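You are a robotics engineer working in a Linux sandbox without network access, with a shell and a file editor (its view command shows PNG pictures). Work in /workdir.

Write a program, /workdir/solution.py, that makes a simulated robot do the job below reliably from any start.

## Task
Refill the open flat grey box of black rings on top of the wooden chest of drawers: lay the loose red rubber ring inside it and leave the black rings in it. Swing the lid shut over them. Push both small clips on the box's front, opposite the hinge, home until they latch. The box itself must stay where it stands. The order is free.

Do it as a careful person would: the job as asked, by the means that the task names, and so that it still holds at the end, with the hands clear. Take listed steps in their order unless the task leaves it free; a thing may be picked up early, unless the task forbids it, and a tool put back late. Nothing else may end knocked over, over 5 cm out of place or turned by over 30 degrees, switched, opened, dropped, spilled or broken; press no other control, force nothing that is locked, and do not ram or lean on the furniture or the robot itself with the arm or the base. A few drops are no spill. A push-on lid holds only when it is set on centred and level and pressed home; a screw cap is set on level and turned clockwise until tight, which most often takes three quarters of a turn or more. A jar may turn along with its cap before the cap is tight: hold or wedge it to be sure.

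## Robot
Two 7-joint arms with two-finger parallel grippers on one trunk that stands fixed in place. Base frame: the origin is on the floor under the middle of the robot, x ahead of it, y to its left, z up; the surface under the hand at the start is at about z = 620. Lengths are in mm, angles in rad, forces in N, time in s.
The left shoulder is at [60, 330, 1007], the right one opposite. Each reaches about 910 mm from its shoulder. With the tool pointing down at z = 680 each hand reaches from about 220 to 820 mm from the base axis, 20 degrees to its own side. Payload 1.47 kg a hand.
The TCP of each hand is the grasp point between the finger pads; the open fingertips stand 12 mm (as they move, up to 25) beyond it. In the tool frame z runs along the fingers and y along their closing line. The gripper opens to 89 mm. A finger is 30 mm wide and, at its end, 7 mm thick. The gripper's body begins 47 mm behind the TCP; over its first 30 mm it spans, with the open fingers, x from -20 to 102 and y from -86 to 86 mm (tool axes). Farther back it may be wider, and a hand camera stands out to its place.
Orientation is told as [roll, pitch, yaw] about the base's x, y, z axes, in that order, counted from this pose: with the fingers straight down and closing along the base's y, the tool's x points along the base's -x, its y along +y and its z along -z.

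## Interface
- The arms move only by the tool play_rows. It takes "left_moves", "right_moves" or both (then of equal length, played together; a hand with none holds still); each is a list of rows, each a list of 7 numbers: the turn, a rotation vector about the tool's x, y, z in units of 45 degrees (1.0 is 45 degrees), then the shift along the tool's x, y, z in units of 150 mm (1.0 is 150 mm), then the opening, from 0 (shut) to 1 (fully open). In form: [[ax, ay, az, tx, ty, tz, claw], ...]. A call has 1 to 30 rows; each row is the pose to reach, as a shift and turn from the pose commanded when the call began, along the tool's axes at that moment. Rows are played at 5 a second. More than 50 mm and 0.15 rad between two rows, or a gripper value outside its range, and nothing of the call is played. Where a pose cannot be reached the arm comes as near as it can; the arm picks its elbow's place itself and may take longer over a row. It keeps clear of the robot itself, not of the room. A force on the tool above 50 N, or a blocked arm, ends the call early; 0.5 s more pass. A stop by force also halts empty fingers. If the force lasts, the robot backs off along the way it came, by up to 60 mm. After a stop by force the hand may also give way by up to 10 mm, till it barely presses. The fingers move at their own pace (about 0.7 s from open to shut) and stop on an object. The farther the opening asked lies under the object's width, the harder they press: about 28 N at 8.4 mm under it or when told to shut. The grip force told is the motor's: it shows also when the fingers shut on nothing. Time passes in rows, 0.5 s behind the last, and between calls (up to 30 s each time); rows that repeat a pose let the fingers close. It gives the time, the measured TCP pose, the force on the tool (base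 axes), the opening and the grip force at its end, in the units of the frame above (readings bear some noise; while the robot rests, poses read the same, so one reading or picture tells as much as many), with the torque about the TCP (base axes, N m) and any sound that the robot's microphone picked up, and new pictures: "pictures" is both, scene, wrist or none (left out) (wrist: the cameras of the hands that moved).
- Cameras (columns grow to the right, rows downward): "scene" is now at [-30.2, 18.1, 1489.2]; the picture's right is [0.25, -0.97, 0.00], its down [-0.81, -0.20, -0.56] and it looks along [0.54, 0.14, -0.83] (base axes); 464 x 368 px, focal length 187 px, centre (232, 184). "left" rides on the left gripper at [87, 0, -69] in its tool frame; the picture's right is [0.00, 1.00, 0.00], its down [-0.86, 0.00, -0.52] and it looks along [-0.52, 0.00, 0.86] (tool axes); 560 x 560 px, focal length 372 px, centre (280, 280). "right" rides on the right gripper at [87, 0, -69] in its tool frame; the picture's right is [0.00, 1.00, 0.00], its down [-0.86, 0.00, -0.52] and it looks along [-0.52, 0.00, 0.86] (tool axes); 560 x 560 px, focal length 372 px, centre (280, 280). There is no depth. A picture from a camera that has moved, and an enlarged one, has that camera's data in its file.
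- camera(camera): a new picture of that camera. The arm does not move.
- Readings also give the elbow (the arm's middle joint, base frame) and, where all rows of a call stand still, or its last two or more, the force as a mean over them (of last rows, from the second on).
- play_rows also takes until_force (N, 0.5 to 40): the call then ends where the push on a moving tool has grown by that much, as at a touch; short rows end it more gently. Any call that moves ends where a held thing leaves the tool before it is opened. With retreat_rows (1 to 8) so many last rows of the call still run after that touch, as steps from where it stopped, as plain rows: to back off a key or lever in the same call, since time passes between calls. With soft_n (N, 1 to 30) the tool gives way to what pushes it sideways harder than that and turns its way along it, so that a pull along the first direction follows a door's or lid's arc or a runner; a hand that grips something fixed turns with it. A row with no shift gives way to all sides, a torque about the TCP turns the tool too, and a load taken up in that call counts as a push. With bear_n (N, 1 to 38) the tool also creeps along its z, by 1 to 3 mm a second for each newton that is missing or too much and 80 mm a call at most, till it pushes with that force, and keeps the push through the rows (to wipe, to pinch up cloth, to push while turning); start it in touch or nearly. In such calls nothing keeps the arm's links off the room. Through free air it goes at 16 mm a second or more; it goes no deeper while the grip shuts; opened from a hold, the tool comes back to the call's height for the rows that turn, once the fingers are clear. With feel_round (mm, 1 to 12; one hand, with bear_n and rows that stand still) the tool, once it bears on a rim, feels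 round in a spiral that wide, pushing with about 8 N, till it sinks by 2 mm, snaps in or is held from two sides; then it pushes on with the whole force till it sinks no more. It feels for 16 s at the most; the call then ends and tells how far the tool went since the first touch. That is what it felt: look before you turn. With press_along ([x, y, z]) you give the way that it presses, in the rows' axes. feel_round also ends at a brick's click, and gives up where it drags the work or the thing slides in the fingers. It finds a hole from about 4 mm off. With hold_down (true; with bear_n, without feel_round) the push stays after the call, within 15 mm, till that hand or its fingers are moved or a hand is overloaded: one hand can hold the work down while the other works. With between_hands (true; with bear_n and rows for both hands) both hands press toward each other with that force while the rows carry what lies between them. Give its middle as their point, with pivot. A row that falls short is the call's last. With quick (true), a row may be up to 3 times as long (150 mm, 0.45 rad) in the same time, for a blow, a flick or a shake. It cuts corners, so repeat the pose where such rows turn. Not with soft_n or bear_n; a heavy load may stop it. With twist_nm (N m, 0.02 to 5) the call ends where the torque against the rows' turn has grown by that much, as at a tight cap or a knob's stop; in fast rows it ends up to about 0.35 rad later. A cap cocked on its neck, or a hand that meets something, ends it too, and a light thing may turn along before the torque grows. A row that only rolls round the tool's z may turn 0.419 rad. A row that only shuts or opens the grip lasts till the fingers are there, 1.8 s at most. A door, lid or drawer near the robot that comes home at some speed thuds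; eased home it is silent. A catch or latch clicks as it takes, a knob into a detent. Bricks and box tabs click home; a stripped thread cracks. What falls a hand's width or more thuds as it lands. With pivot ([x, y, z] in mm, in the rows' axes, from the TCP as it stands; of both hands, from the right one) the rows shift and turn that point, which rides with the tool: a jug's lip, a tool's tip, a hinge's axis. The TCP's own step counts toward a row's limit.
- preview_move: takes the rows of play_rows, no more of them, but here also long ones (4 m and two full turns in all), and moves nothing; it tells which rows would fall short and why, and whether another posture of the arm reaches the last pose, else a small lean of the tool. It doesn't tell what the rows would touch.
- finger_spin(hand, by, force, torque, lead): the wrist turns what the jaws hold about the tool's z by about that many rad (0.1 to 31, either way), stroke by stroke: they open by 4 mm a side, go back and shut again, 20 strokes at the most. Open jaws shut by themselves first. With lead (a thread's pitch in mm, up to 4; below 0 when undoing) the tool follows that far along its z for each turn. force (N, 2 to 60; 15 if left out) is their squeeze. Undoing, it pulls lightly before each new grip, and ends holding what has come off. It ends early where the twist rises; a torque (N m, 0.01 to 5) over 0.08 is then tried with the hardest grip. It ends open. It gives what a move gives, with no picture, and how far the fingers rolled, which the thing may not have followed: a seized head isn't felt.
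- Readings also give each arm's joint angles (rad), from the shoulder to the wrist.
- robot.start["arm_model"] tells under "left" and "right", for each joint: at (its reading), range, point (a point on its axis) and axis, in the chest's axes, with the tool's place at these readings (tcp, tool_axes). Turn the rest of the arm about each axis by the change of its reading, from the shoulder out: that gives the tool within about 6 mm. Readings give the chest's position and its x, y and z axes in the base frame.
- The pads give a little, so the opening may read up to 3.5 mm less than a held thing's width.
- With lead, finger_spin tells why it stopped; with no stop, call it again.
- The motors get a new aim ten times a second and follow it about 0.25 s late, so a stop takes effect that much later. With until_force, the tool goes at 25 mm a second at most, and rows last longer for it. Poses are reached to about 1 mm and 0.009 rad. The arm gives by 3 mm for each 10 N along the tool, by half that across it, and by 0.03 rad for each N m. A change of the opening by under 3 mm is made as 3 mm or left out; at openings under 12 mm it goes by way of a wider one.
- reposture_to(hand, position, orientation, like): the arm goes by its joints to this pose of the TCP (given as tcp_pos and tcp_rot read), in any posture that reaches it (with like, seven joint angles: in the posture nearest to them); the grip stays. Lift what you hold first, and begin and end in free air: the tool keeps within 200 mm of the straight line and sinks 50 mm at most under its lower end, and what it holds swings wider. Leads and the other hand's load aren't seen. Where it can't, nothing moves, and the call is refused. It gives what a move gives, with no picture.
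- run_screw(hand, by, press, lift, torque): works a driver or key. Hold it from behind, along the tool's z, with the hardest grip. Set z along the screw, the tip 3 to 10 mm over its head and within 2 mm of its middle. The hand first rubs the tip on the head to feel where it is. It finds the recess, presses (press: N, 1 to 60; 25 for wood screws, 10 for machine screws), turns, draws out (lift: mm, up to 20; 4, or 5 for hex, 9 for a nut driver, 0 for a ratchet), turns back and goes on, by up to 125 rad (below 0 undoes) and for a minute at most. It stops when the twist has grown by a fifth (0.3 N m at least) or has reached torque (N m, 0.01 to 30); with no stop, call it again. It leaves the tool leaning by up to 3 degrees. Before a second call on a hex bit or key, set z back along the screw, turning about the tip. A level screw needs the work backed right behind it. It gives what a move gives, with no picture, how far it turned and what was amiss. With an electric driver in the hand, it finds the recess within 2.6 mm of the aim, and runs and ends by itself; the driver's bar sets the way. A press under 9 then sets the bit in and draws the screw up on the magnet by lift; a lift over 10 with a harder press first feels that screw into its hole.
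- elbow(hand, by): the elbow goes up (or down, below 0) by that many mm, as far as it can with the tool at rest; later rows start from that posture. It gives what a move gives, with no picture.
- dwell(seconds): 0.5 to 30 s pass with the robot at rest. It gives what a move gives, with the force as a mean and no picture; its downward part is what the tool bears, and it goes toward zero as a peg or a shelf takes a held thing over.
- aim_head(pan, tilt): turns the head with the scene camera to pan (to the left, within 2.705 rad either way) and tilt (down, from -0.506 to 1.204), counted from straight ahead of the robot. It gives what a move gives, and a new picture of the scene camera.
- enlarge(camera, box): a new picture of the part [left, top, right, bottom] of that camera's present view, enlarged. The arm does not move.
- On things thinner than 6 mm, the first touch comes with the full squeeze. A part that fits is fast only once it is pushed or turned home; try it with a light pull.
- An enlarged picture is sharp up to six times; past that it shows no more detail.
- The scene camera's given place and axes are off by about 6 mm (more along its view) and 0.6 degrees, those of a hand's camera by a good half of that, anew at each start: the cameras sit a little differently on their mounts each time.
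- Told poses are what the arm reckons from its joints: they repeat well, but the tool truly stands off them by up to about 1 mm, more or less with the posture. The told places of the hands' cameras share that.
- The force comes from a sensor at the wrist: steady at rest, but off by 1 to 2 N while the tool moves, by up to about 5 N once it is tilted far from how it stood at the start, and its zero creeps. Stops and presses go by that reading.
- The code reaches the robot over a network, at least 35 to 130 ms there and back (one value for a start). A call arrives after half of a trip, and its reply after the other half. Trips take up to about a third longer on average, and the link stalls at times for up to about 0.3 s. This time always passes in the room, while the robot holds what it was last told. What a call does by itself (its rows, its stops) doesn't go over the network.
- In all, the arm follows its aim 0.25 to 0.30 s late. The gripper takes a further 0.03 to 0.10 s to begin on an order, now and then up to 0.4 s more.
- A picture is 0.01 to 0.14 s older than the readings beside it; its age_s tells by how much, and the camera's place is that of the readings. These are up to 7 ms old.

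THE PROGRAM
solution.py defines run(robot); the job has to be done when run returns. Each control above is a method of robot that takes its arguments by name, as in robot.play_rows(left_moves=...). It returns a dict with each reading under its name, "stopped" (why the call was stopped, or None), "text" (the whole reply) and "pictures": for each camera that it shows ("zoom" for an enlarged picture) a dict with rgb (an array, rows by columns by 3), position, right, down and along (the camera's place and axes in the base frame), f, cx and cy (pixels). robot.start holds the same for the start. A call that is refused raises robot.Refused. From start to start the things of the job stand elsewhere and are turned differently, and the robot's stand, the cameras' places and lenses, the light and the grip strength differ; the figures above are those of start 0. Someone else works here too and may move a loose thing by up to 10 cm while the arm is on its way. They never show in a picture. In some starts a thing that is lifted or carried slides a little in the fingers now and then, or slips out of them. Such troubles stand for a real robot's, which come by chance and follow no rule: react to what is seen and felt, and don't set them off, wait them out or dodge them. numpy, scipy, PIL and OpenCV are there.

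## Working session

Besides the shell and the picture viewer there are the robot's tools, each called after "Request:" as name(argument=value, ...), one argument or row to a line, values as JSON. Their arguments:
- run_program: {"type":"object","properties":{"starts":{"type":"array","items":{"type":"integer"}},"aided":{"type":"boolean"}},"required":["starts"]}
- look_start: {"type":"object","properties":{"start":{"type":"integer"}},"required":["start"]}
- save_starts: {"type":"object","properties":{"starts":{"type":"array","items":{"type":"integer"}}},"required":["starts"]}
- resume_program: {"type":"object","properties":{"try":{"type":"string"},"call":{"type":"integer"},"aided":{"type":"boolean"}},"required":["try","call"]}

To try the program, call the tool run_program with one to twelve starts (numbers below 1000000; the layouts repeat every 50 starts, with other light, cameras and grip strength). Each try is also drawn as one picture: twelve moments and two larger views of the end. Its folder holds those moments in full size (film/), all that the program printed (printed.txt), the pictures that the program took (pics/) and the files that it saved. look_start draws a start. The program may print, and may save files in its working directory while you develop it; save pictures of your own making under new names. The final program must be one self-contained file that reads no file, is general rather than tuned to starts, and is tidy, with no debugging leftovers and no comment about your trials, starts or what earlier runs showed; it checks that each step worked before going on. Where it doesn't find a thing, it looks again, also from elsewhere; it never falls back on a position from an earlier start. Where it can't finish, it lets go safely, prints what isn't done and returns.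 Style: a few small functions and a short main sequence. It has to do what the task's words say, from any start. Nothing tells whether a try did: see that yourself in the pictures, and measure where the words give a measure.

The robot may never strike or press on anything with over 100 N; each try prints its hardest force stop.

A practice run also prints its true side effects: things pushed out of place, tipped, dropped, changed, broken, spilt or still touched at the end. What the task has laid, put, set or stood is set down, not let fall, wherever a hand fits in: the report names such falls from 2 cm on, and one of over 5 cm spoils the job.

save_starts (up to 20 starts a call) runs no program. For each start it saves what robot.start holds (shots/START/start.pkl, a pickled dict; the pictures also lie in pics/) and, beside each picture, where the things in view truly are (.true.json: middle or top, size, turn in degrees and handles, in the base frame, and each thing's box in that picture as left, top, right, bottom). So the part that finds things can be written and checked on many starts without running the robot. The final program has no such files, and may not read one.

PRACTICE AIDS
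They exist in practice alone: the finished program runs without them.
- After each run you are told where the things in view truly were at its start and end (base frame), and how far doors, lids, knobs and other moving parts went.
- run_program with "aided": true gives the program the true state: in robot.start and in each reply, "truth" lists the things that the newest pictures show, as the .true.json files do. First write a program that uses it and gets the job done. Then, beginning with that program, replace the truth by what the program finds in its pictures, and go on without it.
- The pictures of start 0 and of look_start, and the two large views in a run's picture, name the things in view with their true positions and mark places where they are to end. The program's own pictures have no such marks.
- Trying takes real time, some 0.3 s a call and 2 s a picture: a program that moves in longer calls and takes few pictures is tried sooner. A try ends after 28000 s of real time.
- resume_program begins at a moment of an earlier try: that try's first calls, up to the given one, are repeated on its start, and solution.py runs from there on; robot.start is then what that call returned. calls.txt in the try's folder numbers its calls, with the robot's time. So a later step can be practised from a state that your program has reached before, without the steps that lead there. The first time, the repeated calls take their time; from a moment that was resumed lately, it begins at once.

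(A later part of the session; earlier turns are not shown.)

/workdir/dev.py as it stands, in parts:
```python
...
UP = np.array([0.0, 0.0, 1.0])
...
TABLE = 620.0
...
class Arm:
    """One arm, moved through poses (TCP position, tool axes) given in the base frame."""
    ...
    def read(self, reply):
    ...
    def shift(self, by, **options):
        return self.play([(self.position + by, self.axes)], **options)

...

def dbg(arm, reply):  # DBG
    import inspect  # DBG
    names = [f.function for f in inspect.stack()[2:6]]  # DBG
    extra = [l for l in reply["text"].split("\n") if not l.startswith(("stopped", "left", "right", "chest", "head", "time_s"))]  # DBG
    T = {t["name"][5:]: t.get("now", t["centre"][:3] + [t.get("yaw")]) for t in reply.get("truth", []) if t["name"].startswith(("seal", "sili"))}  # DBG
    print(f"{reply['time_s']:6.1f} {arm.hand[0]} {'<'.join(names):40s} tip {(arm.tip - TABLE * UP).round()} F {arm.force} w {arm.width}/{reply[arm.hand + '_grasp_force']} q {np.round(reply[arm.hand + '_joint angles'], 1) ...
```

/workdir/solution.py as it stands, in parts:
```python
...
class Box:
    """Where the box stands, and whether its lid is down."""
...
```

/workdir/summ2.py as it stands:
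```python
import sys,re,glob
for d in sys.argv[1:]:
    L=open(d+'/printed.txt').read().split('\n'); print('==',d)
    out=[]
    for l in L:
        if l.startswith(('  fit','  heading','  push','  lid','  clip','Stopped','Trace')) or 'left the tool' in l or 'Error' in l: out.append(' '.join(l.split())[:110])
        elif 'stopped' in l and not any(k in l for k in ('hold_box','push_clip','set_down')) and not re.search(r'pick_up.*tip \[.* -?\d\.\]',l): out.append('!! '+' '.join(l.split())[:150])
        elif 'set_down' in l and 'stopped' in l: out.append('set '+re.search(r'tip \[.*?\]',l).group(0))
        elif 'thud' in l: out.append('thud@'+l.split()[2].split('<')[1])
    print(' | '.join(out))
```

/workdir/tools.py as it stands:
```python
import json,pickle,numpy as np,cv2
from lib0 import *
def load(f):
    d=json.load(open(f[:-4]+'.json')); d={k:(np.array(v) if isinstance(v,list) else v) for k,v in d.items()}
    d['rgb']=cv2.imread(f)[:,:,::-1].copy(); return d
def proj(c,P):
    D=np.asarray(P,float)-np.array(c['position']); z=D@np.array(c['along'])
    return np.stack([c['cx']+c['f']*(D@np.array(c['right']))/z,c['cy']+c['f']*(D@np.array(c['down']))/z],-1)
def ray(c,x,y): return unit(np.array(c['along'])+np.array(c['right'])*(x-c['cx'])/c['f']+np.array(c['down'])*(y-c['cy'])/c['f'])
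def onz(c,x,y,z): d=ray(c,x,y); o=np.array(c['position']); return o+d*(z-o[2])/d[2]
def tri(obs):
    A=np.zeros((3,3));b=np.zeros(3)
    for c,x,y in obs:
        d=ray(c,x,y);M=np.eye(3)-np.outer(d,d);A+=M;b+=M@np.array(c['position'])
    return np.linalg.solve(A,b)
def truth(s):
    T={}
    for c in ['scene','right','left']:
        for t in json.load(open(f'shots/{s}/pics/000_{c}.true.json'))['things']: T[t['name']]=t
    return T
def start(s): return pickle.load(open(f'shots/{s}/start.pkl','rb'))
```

```bash
cd /workdir && python3 summ2.py runs/013_start*; for s in 0 20 23; do grep "hold_box" runs/013_start$s/printed.txt | head -10 | cut -c1-260 | awk '{$3="";print}'; echo; done
```

```text
== runs/013_start0
fit [682.5 182.8] -23.86 0.142 dark 0.091 | heading 54 clearance 73 | fit [680.9 182. ] -23.59 0.121 dark 0.202 | set tip [668. 153.  14.] | fit [680.8 183.2] -23.86 0.145 dark 0.091 | lid 101.5 0.38 | thud@lead_lid | fit [680.9 184.3] -23.99 0.12 dark 0.0 | lid top 72.5 | push False -2.4 -158.4 holder [0.1 0.3 0.7] | fit [700.2 178.5] -22.45 0.116 dark 0.0 | clip -60.0 -0.88 | lid top 72.4 | push False -1.3 -159.9 holder [-0. 0.5 0.4] | fit [718.5 174.2] -20.91 0.115 dark 0.0 | clip -60.0 -0.87 | lid top 72.3 | push False -2.5 -158.6 holder [-0.2 0.3 0.2] | fit [740. 170.] -19.38 0.115 dark 0.0 | clip -60.0 -0.84 | Stopped: the clip doesn't latch. Not done: latch the right clip, latch the left clip.
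== runs/013_start10
fit [648.4 -62.3] -30.36 0.151 dark 0.094 | heading -136 clearance 46 | fit [647.6 -62.7] -30.12 0.103 dark 0.11 | set tip [633. -89.   6.] | fit [648.8 -62.8] -30.38 0.155 dark 0.099 | lid 109.0 0.5 | thud@lead_lid | fit [649. -61.4] -30.58 0.123 dark 0.0 | lid top 73.6 | push True -21.1 -177.0 holder [ 7. -3.3 34.8] | fit [649.5 -61.2] -30.52 0.126 dark 0.0 | clip -60.0 -0.9 | lid top 73.7 | push True -16.9 -176.6 holder [ 4.8 -5.3 34.8] | fit [652.3 -59.3] -30.66 0.127 dark 0.0 | clip 60.0 -1.0
== runs/013_start15
fit [648.2 -69.8] -30.94 0.144 dark 0.095 | heading -130 clearance 38 | 47.8 r play<travel<lay_in<refill tip [ 646. -258. 168.] F [0.3 0.1 0.3] w 21.3/0.0 q [ 0.5 0.6 -0.5 1.7 0.4 0. | fit [648.1 -69.7] -30.91 0.146 dark 0.102 | heading -122 clearance -2 | 91.6 r play<travel<lay_in<refill tip [ 502. -121. 167.] F [ 0.4 -0.2 0.1] w 21.6/0.0 q [ 0.3 0.3 0.1 2.2 -0. 0 | fit [648.4 -68.9] -30.91 0.144 dark 0.102 | heading -124 clearance 8 | 133.9 r play<shift<pick_up<refill tip [ 463. -139. 166.] F [ 0.5 -0.2 0.1] w 20.8/0.2 q [ 0.3 0.2 0.1 2.3 -0.  | fit [648.7 -69.2] -30.97 0.147 dark 0.105 | heading -122 clearance 4 | fit [648. -69.2] -30.73 0.108 dark 0.117 | set tip [635. -95.   4.] | fit [648.1 -69.6] -30.96 0.151 dark 0.104 | lid 108.5 0.41 | thud@lead_lid | fit [648.5 -69. ] -31.06 0.121 dark 0.0 | lid top 72.8 | push True -17.1 -177.9 holder [ 6.8 -2.6 35.1] | fit [649.3 -68.7] -30.97 0.121 dark 0.0 | clip -60.0 -0.89 | lid top 72.8 | push True -10.2 -178.3 holder [ 4.7 -3.5 34.7] | fit [651.7 -66.9] -31.11 0.121 dark 0.0 | clip 60.0 -1.0
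== runs/013_start20
fit [696.7 -72.2] -30.48 0.14 dark 0.099 | heading -11 clearance 47 | fit [696.9 -70.8] -30.45 0.094 dark 0.119 | set tip [683. -97.   4.] | fit [696.8 -72.1] -30.51 0.145 dark 0.101 | lid 108.0 0.47 | thud@lead_lid | fit [697.4 -70.7] -30.62 0.117 dark 0.0 | lid top 73.0 | push True -13.8 -177.4 holder [ 4.9 -1.5 35.7] | fit [699.9 -69.9] -30.6 0.119 dark 0.0 | clip -60.0 -0.96 | lid top 72.8 | push False -2.6 -157.5 holder [-0.2 0.3 0.9] | fit [717.9 -83.2] -32.44 0.118 dark 0.0 | clip 60.0 -0.9 | lid top 72.8 | push False -2.7 -158.4 holder [-0.1 0.4 0.8] | fit [735.1 -97. ] -34.12 0.117 dark 0.0 | clip 60.0 -0.91 | lid top 72.9 | push False -1.9 -159.6 holder [-0.3 0.2 0.8] | fit [ 750.9 -109.6] -35.83 0.112 dark 0.0 | clip 60.0 -0.95 | Stopped: the clip doesn't latch. Not done: latch the left clip.
== runs/013_start23
fit [700.3 11.7] -31.13 0.14 dark 0.078 | heading 68 clearance 46 | fit [700.9 11.2] -30.92 0.105 dark 0.109 | set tip [688. -15.   5.] | fit [700.2 11.7] -31.13 0.139 dark 0.078 | lid 109.5 0.5 | thud@lead_lid | fit [701. 13.] -31.24 0.113 dark 0.0 | lid top 72.9 | push True -13.5 -178.3 holder [ 4.7 -2.9 35.5] | fit [705. 15.4] -31.13 0.113 dark 0.0 | clip -60.0 -0.9 | lid top 72.9 | push False -2.6 -159.9 holder [-0.4 -0.1 -0.4] | fit [721.7 1.5] -33.05 0.111 dark 0.0 | clip 60.0 -0.85 | lid top 73.0 | push True -19.1 -168.8 holder [ 4.9 -4.9 34.4] | fit [739.6 7.8] -33.21 0.113 dark 0.0 | clip 60.0 -1.0
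== runs/013_start25
fit [645.1 -33.5] -31.15 0.136 dark 0.077 | heading 48 clearance 47 | fit [647.7 -34.4] -30.97 0.102 dark 0.107 | set tip [632. -61.   5.] | fit [645.4 -33.1] -31.15 0.138 dark 0.082 | lid 111.5 0.46 | thud@lead_lid | fit [645.4 -32.4] -31.19 0.113 dark 0.0 | lid top 72.7 | push True -12.7 -173.7 holder [ 6.4 -2.8 34.7] | fit [646.8 -32. ] -31.18 0.113 dark 0.0 | clip -60.0 -0.9 | lid top 72.5 | push True -17.0 -174.7 holder [ 5.8 -3.6 34.5] | fit [649.2 -30.3] -31.24 0.115 dark 0.0 | clip 60.0 -1.0
== runs/013_start27
fit [555.3 -49.1] -30.18 0.155 dark 0.096 | heading 148 clearance 10 | fit [555.5 -49.6] -29.94 0.109 dark 0.108 | set tip [541. -78.   5.] | fit [555.4 -48.8] -30.17 0.156 dark 0.095 | lid 109.0 0.5 | thud@lead_lid | fit [555.5 -48.2] -30.32 0.127 dark 0.0 | lid top 73.3 | push True -17.4 -175.0 holder [ 7.6 -4.3 35.3] | fit [555.6 -48.1] -30.28 0.13 dark 0.0 | clip -60.0 -0.66 | lid top 73.5 | push True -18.1 -175.2 holder [ 5.7 -5. 35.3] | fit [556.3 -46.9] -30.35 0.134 dark 0.0 | clip 60.0 -1.0
== runs/013_start28
fit [645.6 -93.4] -30.57 0.147 dark 0.087 | heading -161 clearance 44 | fit [645.6 -93.7] -30.25 0.102 dark 0.122 | set tip [ 632. -122.    5.] | fit [646.1 -93.6] -30.58 0.149 dark 0.087 | lid 110.5 0.49 | thud@lead_lid | fit [645.5 -93. ] -30.58 0.118 dark 0.0 | lid top 73.4 | push True -21.1 -173.9 holder [ 6.5 -1.9 33.8] | fit [645.9 -92.8] -30.57 0.12 dark 0.0 | clip -60.0 -0.83 | lid top 73.4 | push True -10.4 -173.8 holder [ 4.1 -3. 34.6] | fit [647.9 -91.6] -30.67 0.124 dark 0.0 | clip 60.0 -1.0
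103.4 r  tip [638. 138. 166.] F [-0.2 0.3 0.2] w 0.0/18.6 q [ 0.7 0.8 -0. 1.5 0. 0.3 -0. ]
104.7 r  tip [639. 137. 91.] F [0. 0.3 0.3] w 0.0/18.8 q [ 0.7 1. -0. 1.5 0. 0.2 -0. ]
106.6 r  tip [640. 138. 73.] F [-0.4 0.2 0.6] w 0.0/19.3 q [ 0.7 1. -0. 1.5 0. 0.2 -0. ] stopped in row 6 (right hand): the force on the tool changed by as much as was asked; the commanded pose now l
109.6 r  tip [640. 138. 73.] F [-5.2 -7.2 36.5] w 0.0/22.5 q [ 0.7 1. -0. 1.5 0. 0.1 -0. ]
112.5 r  tip [640. 138. 73.] F [-2. -0.9 4.7] w 0.0/19.1 q [ 0.7 1. -0. 1.5 0. 0.1 0. ] stopped in row 9 (right hand): the arm was blocked; the commanded pose is now the measured one stops so far: 1
147.4 r  tip [659. 131. 166.] F [-0.1 0.2 0.1] w 0.0/23.2 q [ 0.7 0.8 -0. 1.5 0. 0.3 -0. ] stops so far: 1
148.7 r  tip [659. 130. 91.] F [-0.2 0.6 0.2] w 0.0/22.5 q [ 0.7 1. -0. 1.4 0. 0.2 0. ] stops so far: 1
150.5 r  tip [660. 131. 72.] F [0.2 0.2 0.4] w 0.0/22.7 q [ 0.7 1.1 -0. 1.4 0. 0.2 0. ] stopped in row 6 (right hand): the force on the tool changed by as much as was asked; the commanded pose now l stops so far
153.6 r  tip [660. 131. 73.] F [-4.6 -5.8 35.5] w 0.0/22.0 q [ 0.7 1. -0. 1.4 0. 0.1 0. ] stops so far: 1
156.5 r  tip [659. 131. 73.] F [-1.1 0.1 2.7] w 0.0/22.2 q [ 0.7 1. -0. 1.4 0. 0.1 0. ] stopped in row 9 (right hand): the arm was blocked; the commanded pose is now the measured one stops so far: 2

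104.6 r  tip [ 649. -112. 166.] F [-0.1 0.4 0.8] w 0.0/18.3 q [ 0.4 0.5 0. 2.1 0. 0. -0. ]
106.1 r  tip [ 650. -111. 91.] F [-0.2 0.7 0.5] w 0.0/18.0 q [ 0.4 0.7 -0. 2. 0. -0.1 -0. ]
108.0 r  tip [ 650. -112. 73.] F [-0.4 0.2 1. ] w 0.0/22.4 q [ 0.4 0.7 -0. 2. 0. -0.1 -0. ] stopped in row 6 (right hand): the force on the tool changed by as much as was asked; the commanded pose now l
111.2 r  tip [ 650. -112. 73.] F [-2.4 -2.6 35. ] w 0.0/21.5 q [ 0.4 0.8 -0. 2. 0. -0.2 -0. ]
113.7 r  tip [ 650. -112. 73.] F [ 3.1 -4. 36.2] w 0.0/22.5 q [ 0.4 0.8 -0. 2.1 0. -0.2 -0. ]
145.9 r  tip [713. -9. 166.] F [0.2 0.4 0.9] w 0.0/22.4 q [ 0.4 0.8 0. 1.6 -0. 0.3 0. ]
147.2 r  tip [714. -8. 91.] F [0. 0.3 0.8] w 0.0/22.9 q [ 0.5 0.9 0. 1.6 -0. 0.1 0. ]
149.1 r  tip [713. -8. 73.] F [0. 0.5 1.2] w 0.0/21.8 q [ 0.5 1. 0. 1.6 -0. 0.1 0. ] stopped in row 6 (right hand): the force on the tool changed by as much as was asked; the commanded pose now l
152.2 r  tip [714. -8. 73.] F [-5.3 -5.5 36.6] w 0.0/22.6 q [ 0.5 1. -0. 1.6 -0. 0. 0. ]
155.2 r  tip [713. -8. 74.] F [-1. 0.2 2.5] w 0.0/21.3 q [ 0.5 1. -0. 1.6 -0. 0. 0. ] stopped in row 9 (right hand): the arm was blocked; the commanded pose is now the measured one stops so far: 1

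101.2 r  tip [653. -28. 166.] F [-0.5 0.2 -0.2] w 0.0/22.9 q [ 0.5 0.6 0. 1.9 -0. 0.1 0. ]
102.3 r  tip [652. -27. 91.] F [-0.4 0.1 -0.1] w 0.0/22.3 q [ 0.5 0.8 0. 1.9 -0. -0. 0. ]
104.1 r  tip [652. -27. 73.] F [-0.4 0.4 0.3] w 0.0/22.4 q [ 0.5 0.8 0. 1.9 -0. -0. 0. ] stopped in row 6 (right hand): the force on the tool changed by as much as was asked; the commanded pose now l
107.1 r  tip [652. -27. 73.] F [-2.7 -3.9 35.5] w 0.0/22.3 q [ 0.5 0.8 -0. 1.9 -0. -0.1 0. ]
109.5 r  tip [652. -27. 73.] F [ 1.7 -5.1 36. ] w 0.0/22.1 q [ 0.5 0.8 -0. 1.9 -0. -0.1 0. ]
139.6 r  tip [719. 77. 165.] F [-0.5 0.2 -0.3] w 0.0/22.1 q [ 0.5 0.9 0. 1.3 -0.1 0.4 0. ]
140.7 r  tip [720. 77. 91.] F [-0.5 0.1 -0.3] w 0.0/22.1 q [ 0.5 1.1 0. 1.3 -0.1 0.3 0. ]
142.6 r  tip [720. 77. 73.] F [-0.7 -0.1 0.5] w 0.0/22.0 q [ 0.5 1.1 0. 1.3 -0.1 0.3 0. ] stopped in row 6 (right hand): the force on the tool changed by as much as was asked; the commanded pose now l
145.6 r  tip [720. 77. 73.] F [-7. -7. 35.9] w 0.0/22.2 q [ 0.5 1.1 0. 1.3 -0.1 0.2 0.1]
148.4 r  tip [720. 77. 74.] F [-2.3 -0.5 2.8] w 0.0/22.6 q [ 0.6 1.1 -0. 1.3 -0.1 0.2 0.1] stopped in row 9 (right hand): the arm was blocked; the commanded pose is now the measured one stops so far: 1
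```

View /workdir/runs/013_start15/film.png

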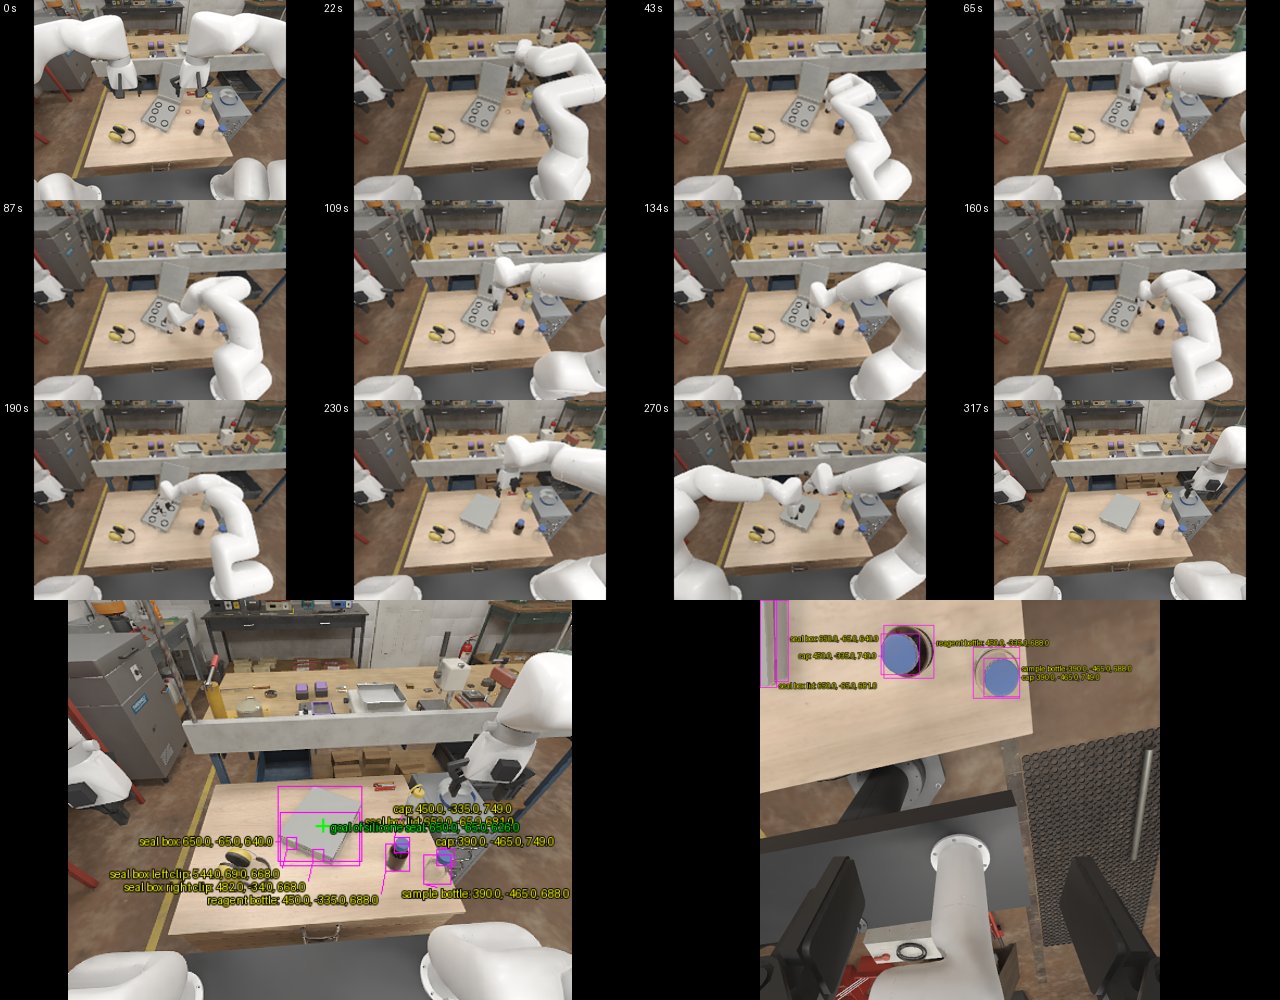

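```bash
cd /workdir && cut -c1-190 runs/013_start15/printed.txt | grep -v "cam \|spot\|free\|look_down" | awk '{gsub(/q \[.*\] /,""); print}' | sed -n 10,90p; ls runs/013_start15/pics/*right.png | tr '\n' ' '; grep -l "bank b" -r shots/15 | head; python3 -c "
from tools import truth
for k,v in truth(15).items(): print(k,{a:b for a,b in v.items() if a not in('name','box')})" | cut -c1-220
```

```text
   7.9 l play<travel<park<run                     tip [360. 399. 450.] F [ 0.2 -0.2  0.1] w 88.9/0.0 
  fit [648.2 -69.8] -30.94 0.144 dark 0.095
  ring [ 647.5 -306.5] 1.0
  ring [ 647.5 -308. ] 1.0
  heading -130 clearance 38
  22.2 r play<travel<pick_up<refill               tip [ 647. -308.  310.] F [ 0.2 -0.2  0.1] w 69.9/0.1 
  23.7 r play<pick_up<refill<run                  tip [ 648. -308.  220.] F [ 0.  -0.1  0.3] w 69.9/0.0 
  ring [ 649.  -306.5] 1.0
  31.7 r play<pick_up<refill<run                  tip [ 649. -307.   45.] F [ 0.  -0.3  0.1] w 69.9/0.0 
  ring [ 649.  -306.5] 1.0
  35.8 r play<pick_up<refill<run                  tip [ 649. -306.   -5.] F [ 0.3 -0.6  0.3] w 69.9/0.0 stopped in row 16 (right hand): the force on th
  37.0 r play<pick_up<refill<run                  tip [ 649. -306.   -3.] F [0.3 0.1 0.5] w 61.1/0.1 
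  38.3 r play<pick_up<refill<run                  tip [ 649. -306.   -1.] F [0.1 0.  0.2] w 55.9/0.0 
  39.6 r play<pick_up<refill<run                  tip [ 648. -305.   -0.] F [0.2 0.  0.2] w 48.1/0.0 
  40.8 r play<pick_up<refill<run                  tip [ 649. -306.    1.] F [0.  0.  0.2] w 34.8/1.9 
  42.7 r play<pick_up<refill<run                  tip [ 648. -306.    3.] F [0.3 0.1 0.1] w 25.2/9.2 
  44.4 r play<shift<pick_up<refill                tip [ 648. -305.   33.] F [ 0.1 -0.3 -0.1] w 25.2/9.7 
  46.0 r play<shift<pick_up<refill                tip [ 648. -306.  167.] F [ 0.  -0.1 -0.1] w 25.2/9.7 
  47.8 r play<travel<lay_in<refill                tip [ 646. -258.  168.] F [0.3 0.1 0.3] w 21.3/0.0 stopped in row 6 (right hand): the held thing left
  fit [648.1 -69.7] -30.91 0.146 dark 0.102
  ring [ 464.5 -128. ] 0.73
  ring [ 464.5 -128. ] 1.0
  heading -122 clearance -2
  64.9 r play<travel<pick_up<refill               tip [ 465. -131.  310.] F [ 0.2 -0.1  0. ] w 69.9/0.1 
  66.2 r play<travel<pick_up<refill               tip [ 464. -128.  310.] F [ 0.3 -0.2  0. ] w 69.9/0.1 
  67.7 r play<pick_up<refill<run                  tip [ 464. -128.  220.] F [ 0.  -0.2  0.1] w 69.9/0.3 
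  ring [ 466. -128.] 1.0
  75.7 r play<pick_up<refill<run                  tip [ 466. -128.   45.] F [ 0.3 -0.2  0.2] w 69.9/0.0 
  ring [ 464.5 -128. ] 1.0
  79.6 r play<pick_up<refill<run                  tip [ 465. -127.   -5.] F [ 0.3 -0.2  0.8] w 69.9/0.1 stopped in row 15 (right hand): the force on th
  80.9 r play<pick_up<refill<run                  tip [ 464. -127.   -3.] F [ 0.2 -0.2  0.1] w 62.9/0.0 
  82.2 r play<pick_up<refill<run                  tip [ 465. -127.   -1.] F [ 0.2 -0.2  0.2] w 55.9/0.0 
  83.6 r play<pick_up<refill<run                  tip [ 465. -127.   -0.] F [ 0.3 -0.2 -0.1] w 48.1/0.0 
  84.9 r play<pick_up<refill<run                  tip [ 465. -127.    1.] F [ 0.4 -0.4 -0.1] w 36.9/1.6 
  86.6 r play<pick_up<refill<run                  tip [ 465. -127.    2.] F [ 0.2 -0.3  0. ] w 25.2/9.9 
  88.3 r play<shift<pick_up<refill                tip [ 465. -128.   32.] F [0.3 0.  0.1] w 25.2/9.9 
  90.0 r play<shift<pick_up<refill                tip [ 466. -128.  167.] F [ 0.3 -0.1  0. ] w 25.2/9.9 
  91.6 r play<travel<lay_in<refill                tip [ 502. -121.  167.] F [ 0.4 -0.2  0.1] w 21.6/0.0 stopped in row 6 (right hand): the held thing l
  fit [648.4 -68.9] -30.91 0.144 dark 0.102
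  ring [ 463.  -138.5] 1.0
  ring [ 463. -140.] 1.0
  heading -124 clearance 8
 108.7 r play<travel<pick_up<refill               tip [ 463. -143.  309.] F [0.4 0.  0. ] w 69.9/0.1 
 110.0 r play<travel<pick_up<refill               tip [ 464. -139.  310.] F [ 0.4 -0.2  0.1] w 69.9/0.1 
 111.4 r play<pick_up<refill<run                  tip [ 463. -140.  220.] F [ 0.2 -0.1  0.3] w 69.9/0.2 
  ring [ 463. -140.] 1.0
 119.5 r play<pick_up<refill<run                  tip [ 463. -140.   46.] F [0.3 0.  0. ] w 69.9/0.0 
  ring [ 463. -140.] 1.0
 123.5 r play<pick_up<refill<run                  tip [ 463. -140.   -5.] F [ 0.3 -0.6  0.9] w 69.9/0.9 stopped in row 16 (right hand): the force on th
 124.8 r play<pick_up<refill<run                  tip [ 463. -141.   -3.] F [ 0.4 -0.1  0. ] w 63.2/0.1 
 126.1 r play<pick_up<refill<run                  tip [ 463. -139.   -2.] F [ 0.3 -0.3  0. ] w 55.9/0.0 
 127.4 r play<pick_up<refill<run                  tip [ 463. -141.   -0.] F [ 0.3 -0.2 -0.1] w 48.1/0.0 
 128.6 r play<pick_up<refill<run                  tip [ 463. -141.    2.] F [ 0.5 -0.4  0.3] w 34.3/2.0 
 130.5 r play<pick_up<refill<run                  tip [ 462. -139.    1.] F [ 0.6 -0.3  0.2] w 24.7/10.2 
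 132.2 r play<shift<pick_up<refill                tip [ 463. -139.   32.] F [ 0.5 -0.1  0. ] w 24.7/9.8 
 133.9 r play<shift<pick_up<refill                tip [ 463. -139.  166.] F [ 0.5 -0.2  0.1] w 20.8/0.2 stopped in row 5 (right hand): the held thing l
  fit [648.7 -69.2] -30.97 0.147 dark 0.105
  ring [ 626.5 -231.5] 1.0
  ring [ 628. -233.] 1.0
  heading -122 clearance 4
 150.0 r play<travel<pick_up<refill               tip [ 628. -233.  310.] F [ 0.2  0.  -0.2] w 69.7/0.0 
 151.5 r play<pick_up<refill<run                  tip [ 628. -233.  220.] F [ 0.5 -0.1  0.3] w 69.7/0.0 
  ring [ 628. -230.] 1.0
 159.5 r play<pick_up<refill<run                  tip [ 628. -231.   45.] F [ 0.1 -0.1  0.1] w 69.7/0.0 
  ring [ 628.  -231.5] 1.0
 163.4 r play<pick_up<refill<run                  tip [ 628. -231.   -6.] F [ 0.7 -0.1  0.3] w 69.7/0.4 stopped in row 15 (right hand): the force on th
 165.2 r play<pick_up<refill<run                  tip [ 628. -231.   -3.] F [ 0.3 -0.1  0. ] w 63.2/0.1 
 166.5 r play<pick_up<refill<run                  tip [ 628. -231.   -1.] F [ 0.3  0.  -0.2] w 56.4/0.2 
 167.9 r play<pick_up<refill<run                  tip [ 628. -231.   -1.] F [ 0.3  0.  -0.1] w 48.4/0.0 
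 169.2 r play<pick_up<refill<run                  tip [ 628. -231.    1.] F [ 0.3 -0.1 -0.2] w 35.1/1.8 
 170.9 r play<pick_up<refill<run                  tip [ 628. -231.    2.] F [ 0.3 -0.3 -0.1] w 25.5/11.5 
 172.6 r play<shift<pick_up<refill                tip [ 627. -232.   32.] F [ 0.2 -0.3 -0.3] w 25.5/11.7 
 174.2 r play<shift<pick_up<refill                tip [ 628. -231.  168.] F [ 0.3 -0.1 -0.2] w 25.5/11.8 
 179.9 r play<travel<lay_in<refill                tip [635. -96. 164.] F [ 0.4 -0.4 -0.2] w 25.5/11.9 
  fit [648.  -69.2] -30.73 0.108 dark 0.117
 182.3 r play<lay_in<refill<run                   tip [634. -96.  55.] F [ 0.3 -0.3 -0.3] w 25.5/11.6 
 185.4 r play<shift<set_down<lay_in               tip [635. -95.   4.] F [ 0.3 -0.1 -0.3] w 25.5/11.4 stopped in row 13 (right hand): the force on the 
 186.5 r play<shift<set_down<lay_in               tip [634. -95.   7.] F [ 0.2 -0.1 -0.2] w 25.5/11.8 
 188.4 r play<shift<grip<set_down                 tip [634. -95.   7.] F [ 0.3 -0.1  0. ] w 58.0/0.0 
 190.3 r play<shift<set_down<lay_in               tip [635. -96.  46.] F [ 0.  -0.1 -0.3] w 58.0/0.1 
  fit [648.1 -69.6] -30.96 0.151 dark 0.104
runs/013_start15/pics/000_right.png runs/013_start15/pics/006_right.png runs/013_start15/pics/008_right.png runs/013_start15/pics/012_right.png runs/013_start15/pics/015_right.png runs/013_start15/pics/031_right.png runs/013_start15/pics/033_right.png runs/013_start15/pics/038_right.png runs/013_start15/pics/041_right.png runs/013_start15/pics/057_right.png runs/013_start15/pics/059_right.png runs/013_start15/pics/064_right.png runs/013_start15/pics/067_right.png runs/013_start15/pics/081_right.png runs/013_start15/pics/083_right.png runs/013_start15/pics/087_right.png runs/013_start15/pics/090_right.png runs/013_start15/pics/102_right.png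 runs/013_start15/pics/111_right.png runs/013_start15/pics/114_right.png runs/013_start15/pics/127_right.png runs/013_start15/pics/153_right.png runs/013_start15/pics/175_right.png silicone seal {'centre': [648.0, -307.0, 623.0], 'size': [47.0, 44.0, 6.0], 'yaw': 93.0, 'tilt': 0, 'foot_top_z': [620.0, 626.0]}
seal box {'centre': [647.0, -68.0, 640.0], 'size': [240.0, 310.0, 40.0], 'yaw': -121.0, 'tilt': 0, 'foot_top_z': [620.0, 660.0]}
seal box lid {'centre': [847.0, -187.0, 803.0], 'handles': [[888.0, -211.0, 953.0]], 'moves': 'turns', 'axis': [0.51, 0.86, 0.0], 'pivot': [783.0, -149.0, 660.0], 'now': 110.0, 'shut_open': [0.0, 110.0]}
seal box left clip {'centre': [528.0, 72.0, 664.0], 'handles': [[523.0, 75.0, 674.0]], 'moves': 'turns', 'axis': [-0.51, -0.86, 0.0], 'pivot': [540.0, 65.0, 642.0], 'now': 30.0, 'shut_open': [0.0, 80.0]}
seal box right clip {'centre': [467.0, -31.0, 664.0], 'handles': [[461.0, -28.0, 674.0]], 'moves': 'turns', 'axis': [-0.51, -0.86, 0.0], 'pivot': [478.0, -38.0, 642.0], 'now': 30.0, 'shut_open': [0.0, 80.0]}
cap {'centre': [450.0, -335.0, 749.0], 'size': [47.0, 47.0, 26.0], 'yaw': 140.0, 'tilt': 0, 'foot_top_z': [736.0, 762.0]}
```

```bash
cd /workdir && sed -n 10,24p runs/013_start15/calls.txt | tr '\n' ';'; python3 - <<'E'
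s=open('dev.py').read()
# send debugging output to a file
s=s.replace('''def dbg(arm, reply):  # DBG''','''def log(*a):  # DBG
    with open("dbg.txt", "a") as f:  # DBG
        print(*a, file=f)  # DBG


def dbg(arm, reply):  # DBG''')
import re
out=[]
inlog=False
for l in s.split('\n'):
    if l.endswith('# DBG') and 'print(' in l and 'file=f' not in l: l=l.replace('print(','log(',1)
    out.append(l)
open('dev.py','w').write('\n'.join(out))
E
sed -i "s#open(d+'/printed.txt').read()#(open(d+'/dbg.txt').read()+open(d+'/printed.txt').read())#" summ2.py
cat > tr.py <<'E'

def run(robot):
    arm = Arm(robot, "right")
    arm.opening = 22.0
    def tr(tag):
        r = robot.play_rows(right_moves=[[0,0,0,0,0,0,22/89]], pictures="wrist")
        T=[t for t in r["truth"] if t["name"]=="silicone seal"]
        print(tag, r["time_s"], (np.array(r["right_tcp_pos"])-[0,0,TABLE+24]).round(1), r["right_gripper_width"], r["right_grasp_force"], [(t["centre"],t["size"],t["tilt"]) for t in T], r["stopped"])
    tr("start")
    for k in range(5):
        ok=arm.shift(30*UP, step=10); tr(("up",ok, arm.reply["stopped"]))
    for k in range(6):
        ok=arm.shift(np.array([0,15,0]), step=10); tr(("side",ok, arm.reply["stopped"]))
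E
cat dev.py tr.py > solution.py
```

```text
10 31.7 s play_rows;11 31.8 s camera;12 35.8 s play_rows;13 37.0 s play_rows;14 38.3 s play_rows;15 39.6 s play_rows;16 40.8 s play_rows;17 42.7 s play_rows;18 44.4 s play_rows;19 46.0 s play_rows;20 47.8 s play_rows;21 49.5 s play_rows;22 54.4 s play_rows;23 54.5 s camera;24 58.0 s play_rows;
```

Request:
resume_program(
  try="runs/013_start15",
  call=17,
  aided=true,
)

```text
start 15: the program ran to its end; ended at 69 s after 23 calls; force stops 0; side effects: bank b stock is still touched; picture: runs/014_start15/film.png
truly, at the start (base frame, mm): silicone seal middle [648.0, -307.0, 623.0], turned 93.0 degrees; seal box middle [647.0, -68.0, 640.0], turned -121.0 degrees; seal box lid middle [847.0, -187.0, 803.0], turned to 110.0 degrees (shut 0.0, open 110.0); seal box left clip middle [528.0, 72.0, 664.0], turned to 30.0 degrees (shut 0.0, open 80.0); seal box right clip middle [467.0, -31.0, 664.0], turned to 30.0 degrees (shut 0.0, open 80.0); cap middle [450.0, -335.0, 749.0], turned 140.0 degrees
truly, at the end (base frame, mm): silicone seal middle [647.0, -217.0, 771.0], turned 87.0 degrees; seal box middle [647.0, -68.0, 640.0], turned -121.0 degrees; seal box lid middle [847.0, -187.0, 803.0], turned to 110.0 degrees (shut 0.0, open 110.0); seal box left clip middle [528.0, 72.0, 664.0], turned to 30.0 degrees (shut 0.0, open 80.0); seal box right clip middle [467.0, -31.0, 664.0], turned to 30.0 degrees (shut 0.0, open 80.0); shaft seal middle [694.0, -164.0, 626.0], turned -128.0 degrees; cap middle [450.0, -335.0, 749.0], turned 140.0 degrees; shaft seal middle [542.0, -85.0, 626.0], turned -123.0 degrees; shaft seal middle [748.0, -49.0, 626.0], turned -125.0 degrees; reagent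 bottle middle [450.0, -335.0, 688.0], turned 140.0 degrees; shaft seal middle [675.0, -13.0, 626.0], turned -118.0 degrees; shaft seal middle [589.0, 13.0, 626.0], turned -117.0 degrees; hex key set middle [870.0, -400.0, 634.0], turned 90.0 degrees; top sheet stock chest drawer middle [541.0, -30.0, 532.0], slid to 0.0 (shut 0.0, open 613.0); sample bottle middle [390.0, -465.0, 688.0], turned 90.0 degrees; second sheet stock chest drawer middle [541.0, -30.0, 431.0], slid to 0.0 (shut 0.0, open 613.0)
truly, parts that move: seal box lid turns from 0 (shut) to 110 (open) degrees: 110 at the start, 110 to 110 on the way, 110 at the end; seal box left clip turns from 0 (shut) to 80 (open) degrees: 30 at the start, 30 to 30 on the way, 30 at the end; seal box right clip turns from 0 (shut) to 80 (open) degrees: 30 at the start, 30 to 30 on the way, 30 at the end; top sheet stock chest drawer slides from 0 (shut) to 613 (open) mm: 0 at the start, 0 to 0 on the way, 0 at the end; second sheet stock chest drawer slides from 0 (shut) to 613 (open) mm: 0 at the start, 0 to 0 on the way, 0 at the end
start 43.6 [ 648.1 -305.6    2.7] 25.2 9.8 [([647.0, -306.0, 623.0], [47.0, 44.0, 6.0], 0)] None
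('up', True, None) 46.1 [ 648.6 -305.4   32.3] 25.2 8.9 [([648.0, -306.0, 653.0], [47.0, 44.0, 6.0], 0)] None
('up', True, None) 48.7 [ 648.6 -306.4   62.4] 25.2 9.4 [([648.0, -307.0, 683.0], [47.0, 44.0, 6.0], 0)] None
('up', True, None) 51.3 [ 648.4 -306.    92.6] 25.2 9.8 [([647.0, -306.0, 713.0], [47.0, 44.0, 6.0], 0)] None
('up', True, None) 53.8 [ 648.8 -305.8  121.9] 25.2 9.8 [([648.0, -306.0, 742.0], [47.0, 44.0, 6.0], 0)] None
('up', True, None) 56.4 [ 648.3 -306.3  151.8] 25.2 9.8 [([647.0, -307.0, 772.0], [47.0, 44.0, 6.0], 0)] None
('side', True, None) 58.5 [ 649.2 -291.4  152.2] 25.2 9.2 [([648.0, -292.0, 773.0], [47.0, 44.0, 6.0], 0)] None
('side', True, None) 60.7 [ 649.  -276.3  152.4] 25.2 9.9 [([648.0, -277.0, 773.0], [47.0, 44.0, 6.0], 0)] None
('side', True, None) 62.8 [ 648.9 -261.   152.2] 25.2 10.1 [([648.0, -261.0, 773.0], [47.0, 44.0, 6.0], 0)] None
('side', True, None) 65.0 [ 648.8 -246.   152.2] 25.2 9.6 [([648.0, -246.0, 770.0], [47.0, 44.0, 6.0], 0)] None
('side', True, None) 67.2 [ 648.8 -231.   153.3] 25.2 9.9 [([647.0, -231.0, 771.0], [47.0, 44.0, 6.0], 0)] None
('side', True, None) 69.3 [ 648.4 -216.2  152.5] 25.2 9.9 [([647.0, -217.0, 771.0], [47.0, 44.0, 6.0], 0)] None
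```

```bash
cd /workdir && cat > t4.py <<'E'
import json,numpy as np
import solution as S
def things(s):
    L=[]
    for c in ['scene','right','left']: L+=json.load(open(f'shots/{s}/pics/000_{c}.true.json'))['things']
    return L
if __name__=='__main__':
  for s in range(35):
    L=things(s); b=[t for t in L if t['name']=='seal box'][0]; B=S.Box(*b['centre'][:2],np.radians(b['yaw']+90))
    f=lambda n:sorted({tuple((B.axes@(np.array(t['centre'])-B.centre))[:2].round().astype(int).tolist()) for t in L if t['name']==n})
    r=[t for t in L if t['name']=='silicone seal']
    print(s,b['centre'][:2],b['yaw']+90,'ring',r[0]['centre'] if r else None,f('silicone seal'),'caps',f('cap'))
E
python3 t4.py
```

```text
0 [682.0, 183.0] -24.0 ring [292.0, -11.0, 623.0] [(-277, -336)] caps [(-105, -488)]
1 [647.0, 58.0] -31.0 ring [587.0, -169.0, 623.0] [(65, -225)] caps []
2 [666.0, -25.0] -35.0 ring [278.0, -317.0, 623.0] [(-150, -462)] caps [(-95, -365)]
3 [604.0, -53.0] -32.0 ring [429.0, -312.0, 623.0] [(-11, -312)] caps [(-113, -327)]
4 [647.0, -79.0] -31.0 ring [372.0, -133.0, 623.0] [(-208, -188)] caps [(-31, -330)]
5 [647.0, 82.0] -31.0 ring [299.0, -178.0, 623.0] [(-164, -402)] caps [(-31, -330), (-16, -473)]
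6 [647.0, -65.0] -31.0 ring [608.0, -349.0, 623.0] [(113, -264)] caps []
7 [610.0, 0.0] -30.0 ring [286.0, 22.0, 623.0] [(-292, -143)] caps [(-38, -334)]
8 [638.0, -50.0] -30.0 ring [338.0, -157.0, 623.0] [(-206, -243)] caps [(-38, -334)]
9 [587.0, 0.0] -30.0 ring [291.0, -229.0, 623.0] [(-142, -346)] caps [(-38, -334)]
10 [647.0, -64.0] -31.0 ring [314.0, -374.0, 623.0] [(-126, -437)] caps []
11 [619.0, 0.0] -30.0 ring [354.0, 47.0, 623.0] [(-253, -92)] caps [(-38, -334)]
12 [647.0, 72.0] -31.0 ring [293.0, 10.0, 623.0] [(-272, -235)] caps []
13 [647.0, -59.0] -31.0 ring [565.0, -359.0, 623.0] [(84, -299)] caps []
14 [647.0, 39.0] -31.0 ring [292.0, -264.0, 623.0] [(-148, -443)] caps []
15 [647.0, -68.0] -31.0 ring [648.0, -307.0, 623.0] [(124, -204)] caps [(-31, -330)]
16 [647.0, -92.0] -31.0 ring [589.0, -368.0, 623.0] [(92, -266)] caps [(-31, -330)]
17 [647.0, 78.0] -31.0 ring [352.0, 153.0, 623.0] [(-291, -88)] caps [(-31, -330)]
18 [647.0, -44.0] -31.0 ring [305.0, -278.0, 623.0] [(-173, -377)] caps [(-31, -330)]
19 [623.0, -82.0] -29.0 ring [492.0, -324.0, 623.0] [(3, -275)] caps [(-131, -345)]
20 [697.0, -70.0] -31.0 ring [593.0, -382.0, 623.0] [(72, -321)] caps [(-31, -330)]
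21 [647.0, 79.0] -31.0 ring [593.0, -198.0, 623.0] [(96, -265)] caps [(-31, -330)]
22 [647.0, 44.0] -31.0 ring [400.0, 134.0, 623.0] [(-258, -50)] caps [(-31, -330), (-16, -473)]
23 [697.0, 12.0] -31.0 ring [337.0, 6.0, 623.0] [(-305, -191)] caps [(-31, -330)]
24 [647.0, -42.0] -31.0 ring [402.0, -43.0, 623.0] [(-209, -127)] caps []
25 [647.0, -34.0] -31.0 ring [268.0, -96.0, 623.0] [(-293, -248)] caps [(-31, -330)]
26 [616.0, 0.0] -30.0 ring [336.0, -113.0, 623.0] [(-186, -238)] caps []
27 [556.0, -50.0] -30.0 ring [320.0, -15.0, 623.0] [(-222, -88)] caps []
28 [647.0, -95.0] -31.0 ring [357.0, -364.0, 623.0] [(-110, -380)] caps []
29 [647.0, -97.0] -31.0 ring [565.0, -348.0, 623.0] [(59, -257)] caps [(-31, -330)]
30 [647.0, -8.0] -31.0 ring [303.0, -112.0, 623.0] [(-241, -266)] caps []
31 [572.0, 0.0] -30.0 ring [305.0, -140.0, 623.0] [(-161, -255)] caps [(-38, -334)]
32 [600.0, 50.0] -30.0 ring [290.0, 116.0, 623.0] [(-301, -98)] caps [(-38, -334)]
33 [647.0, -49.0] -31.0 ring [314.0, -381.0, 623.0] [(-114, -456)] caps [(-31, -330), (-16, -473)]
34 [647.0, -63.0] -31.0 ring [380.0, -46.0, 623.0] [(-238, -123)] caps [(-31, -330)]
```

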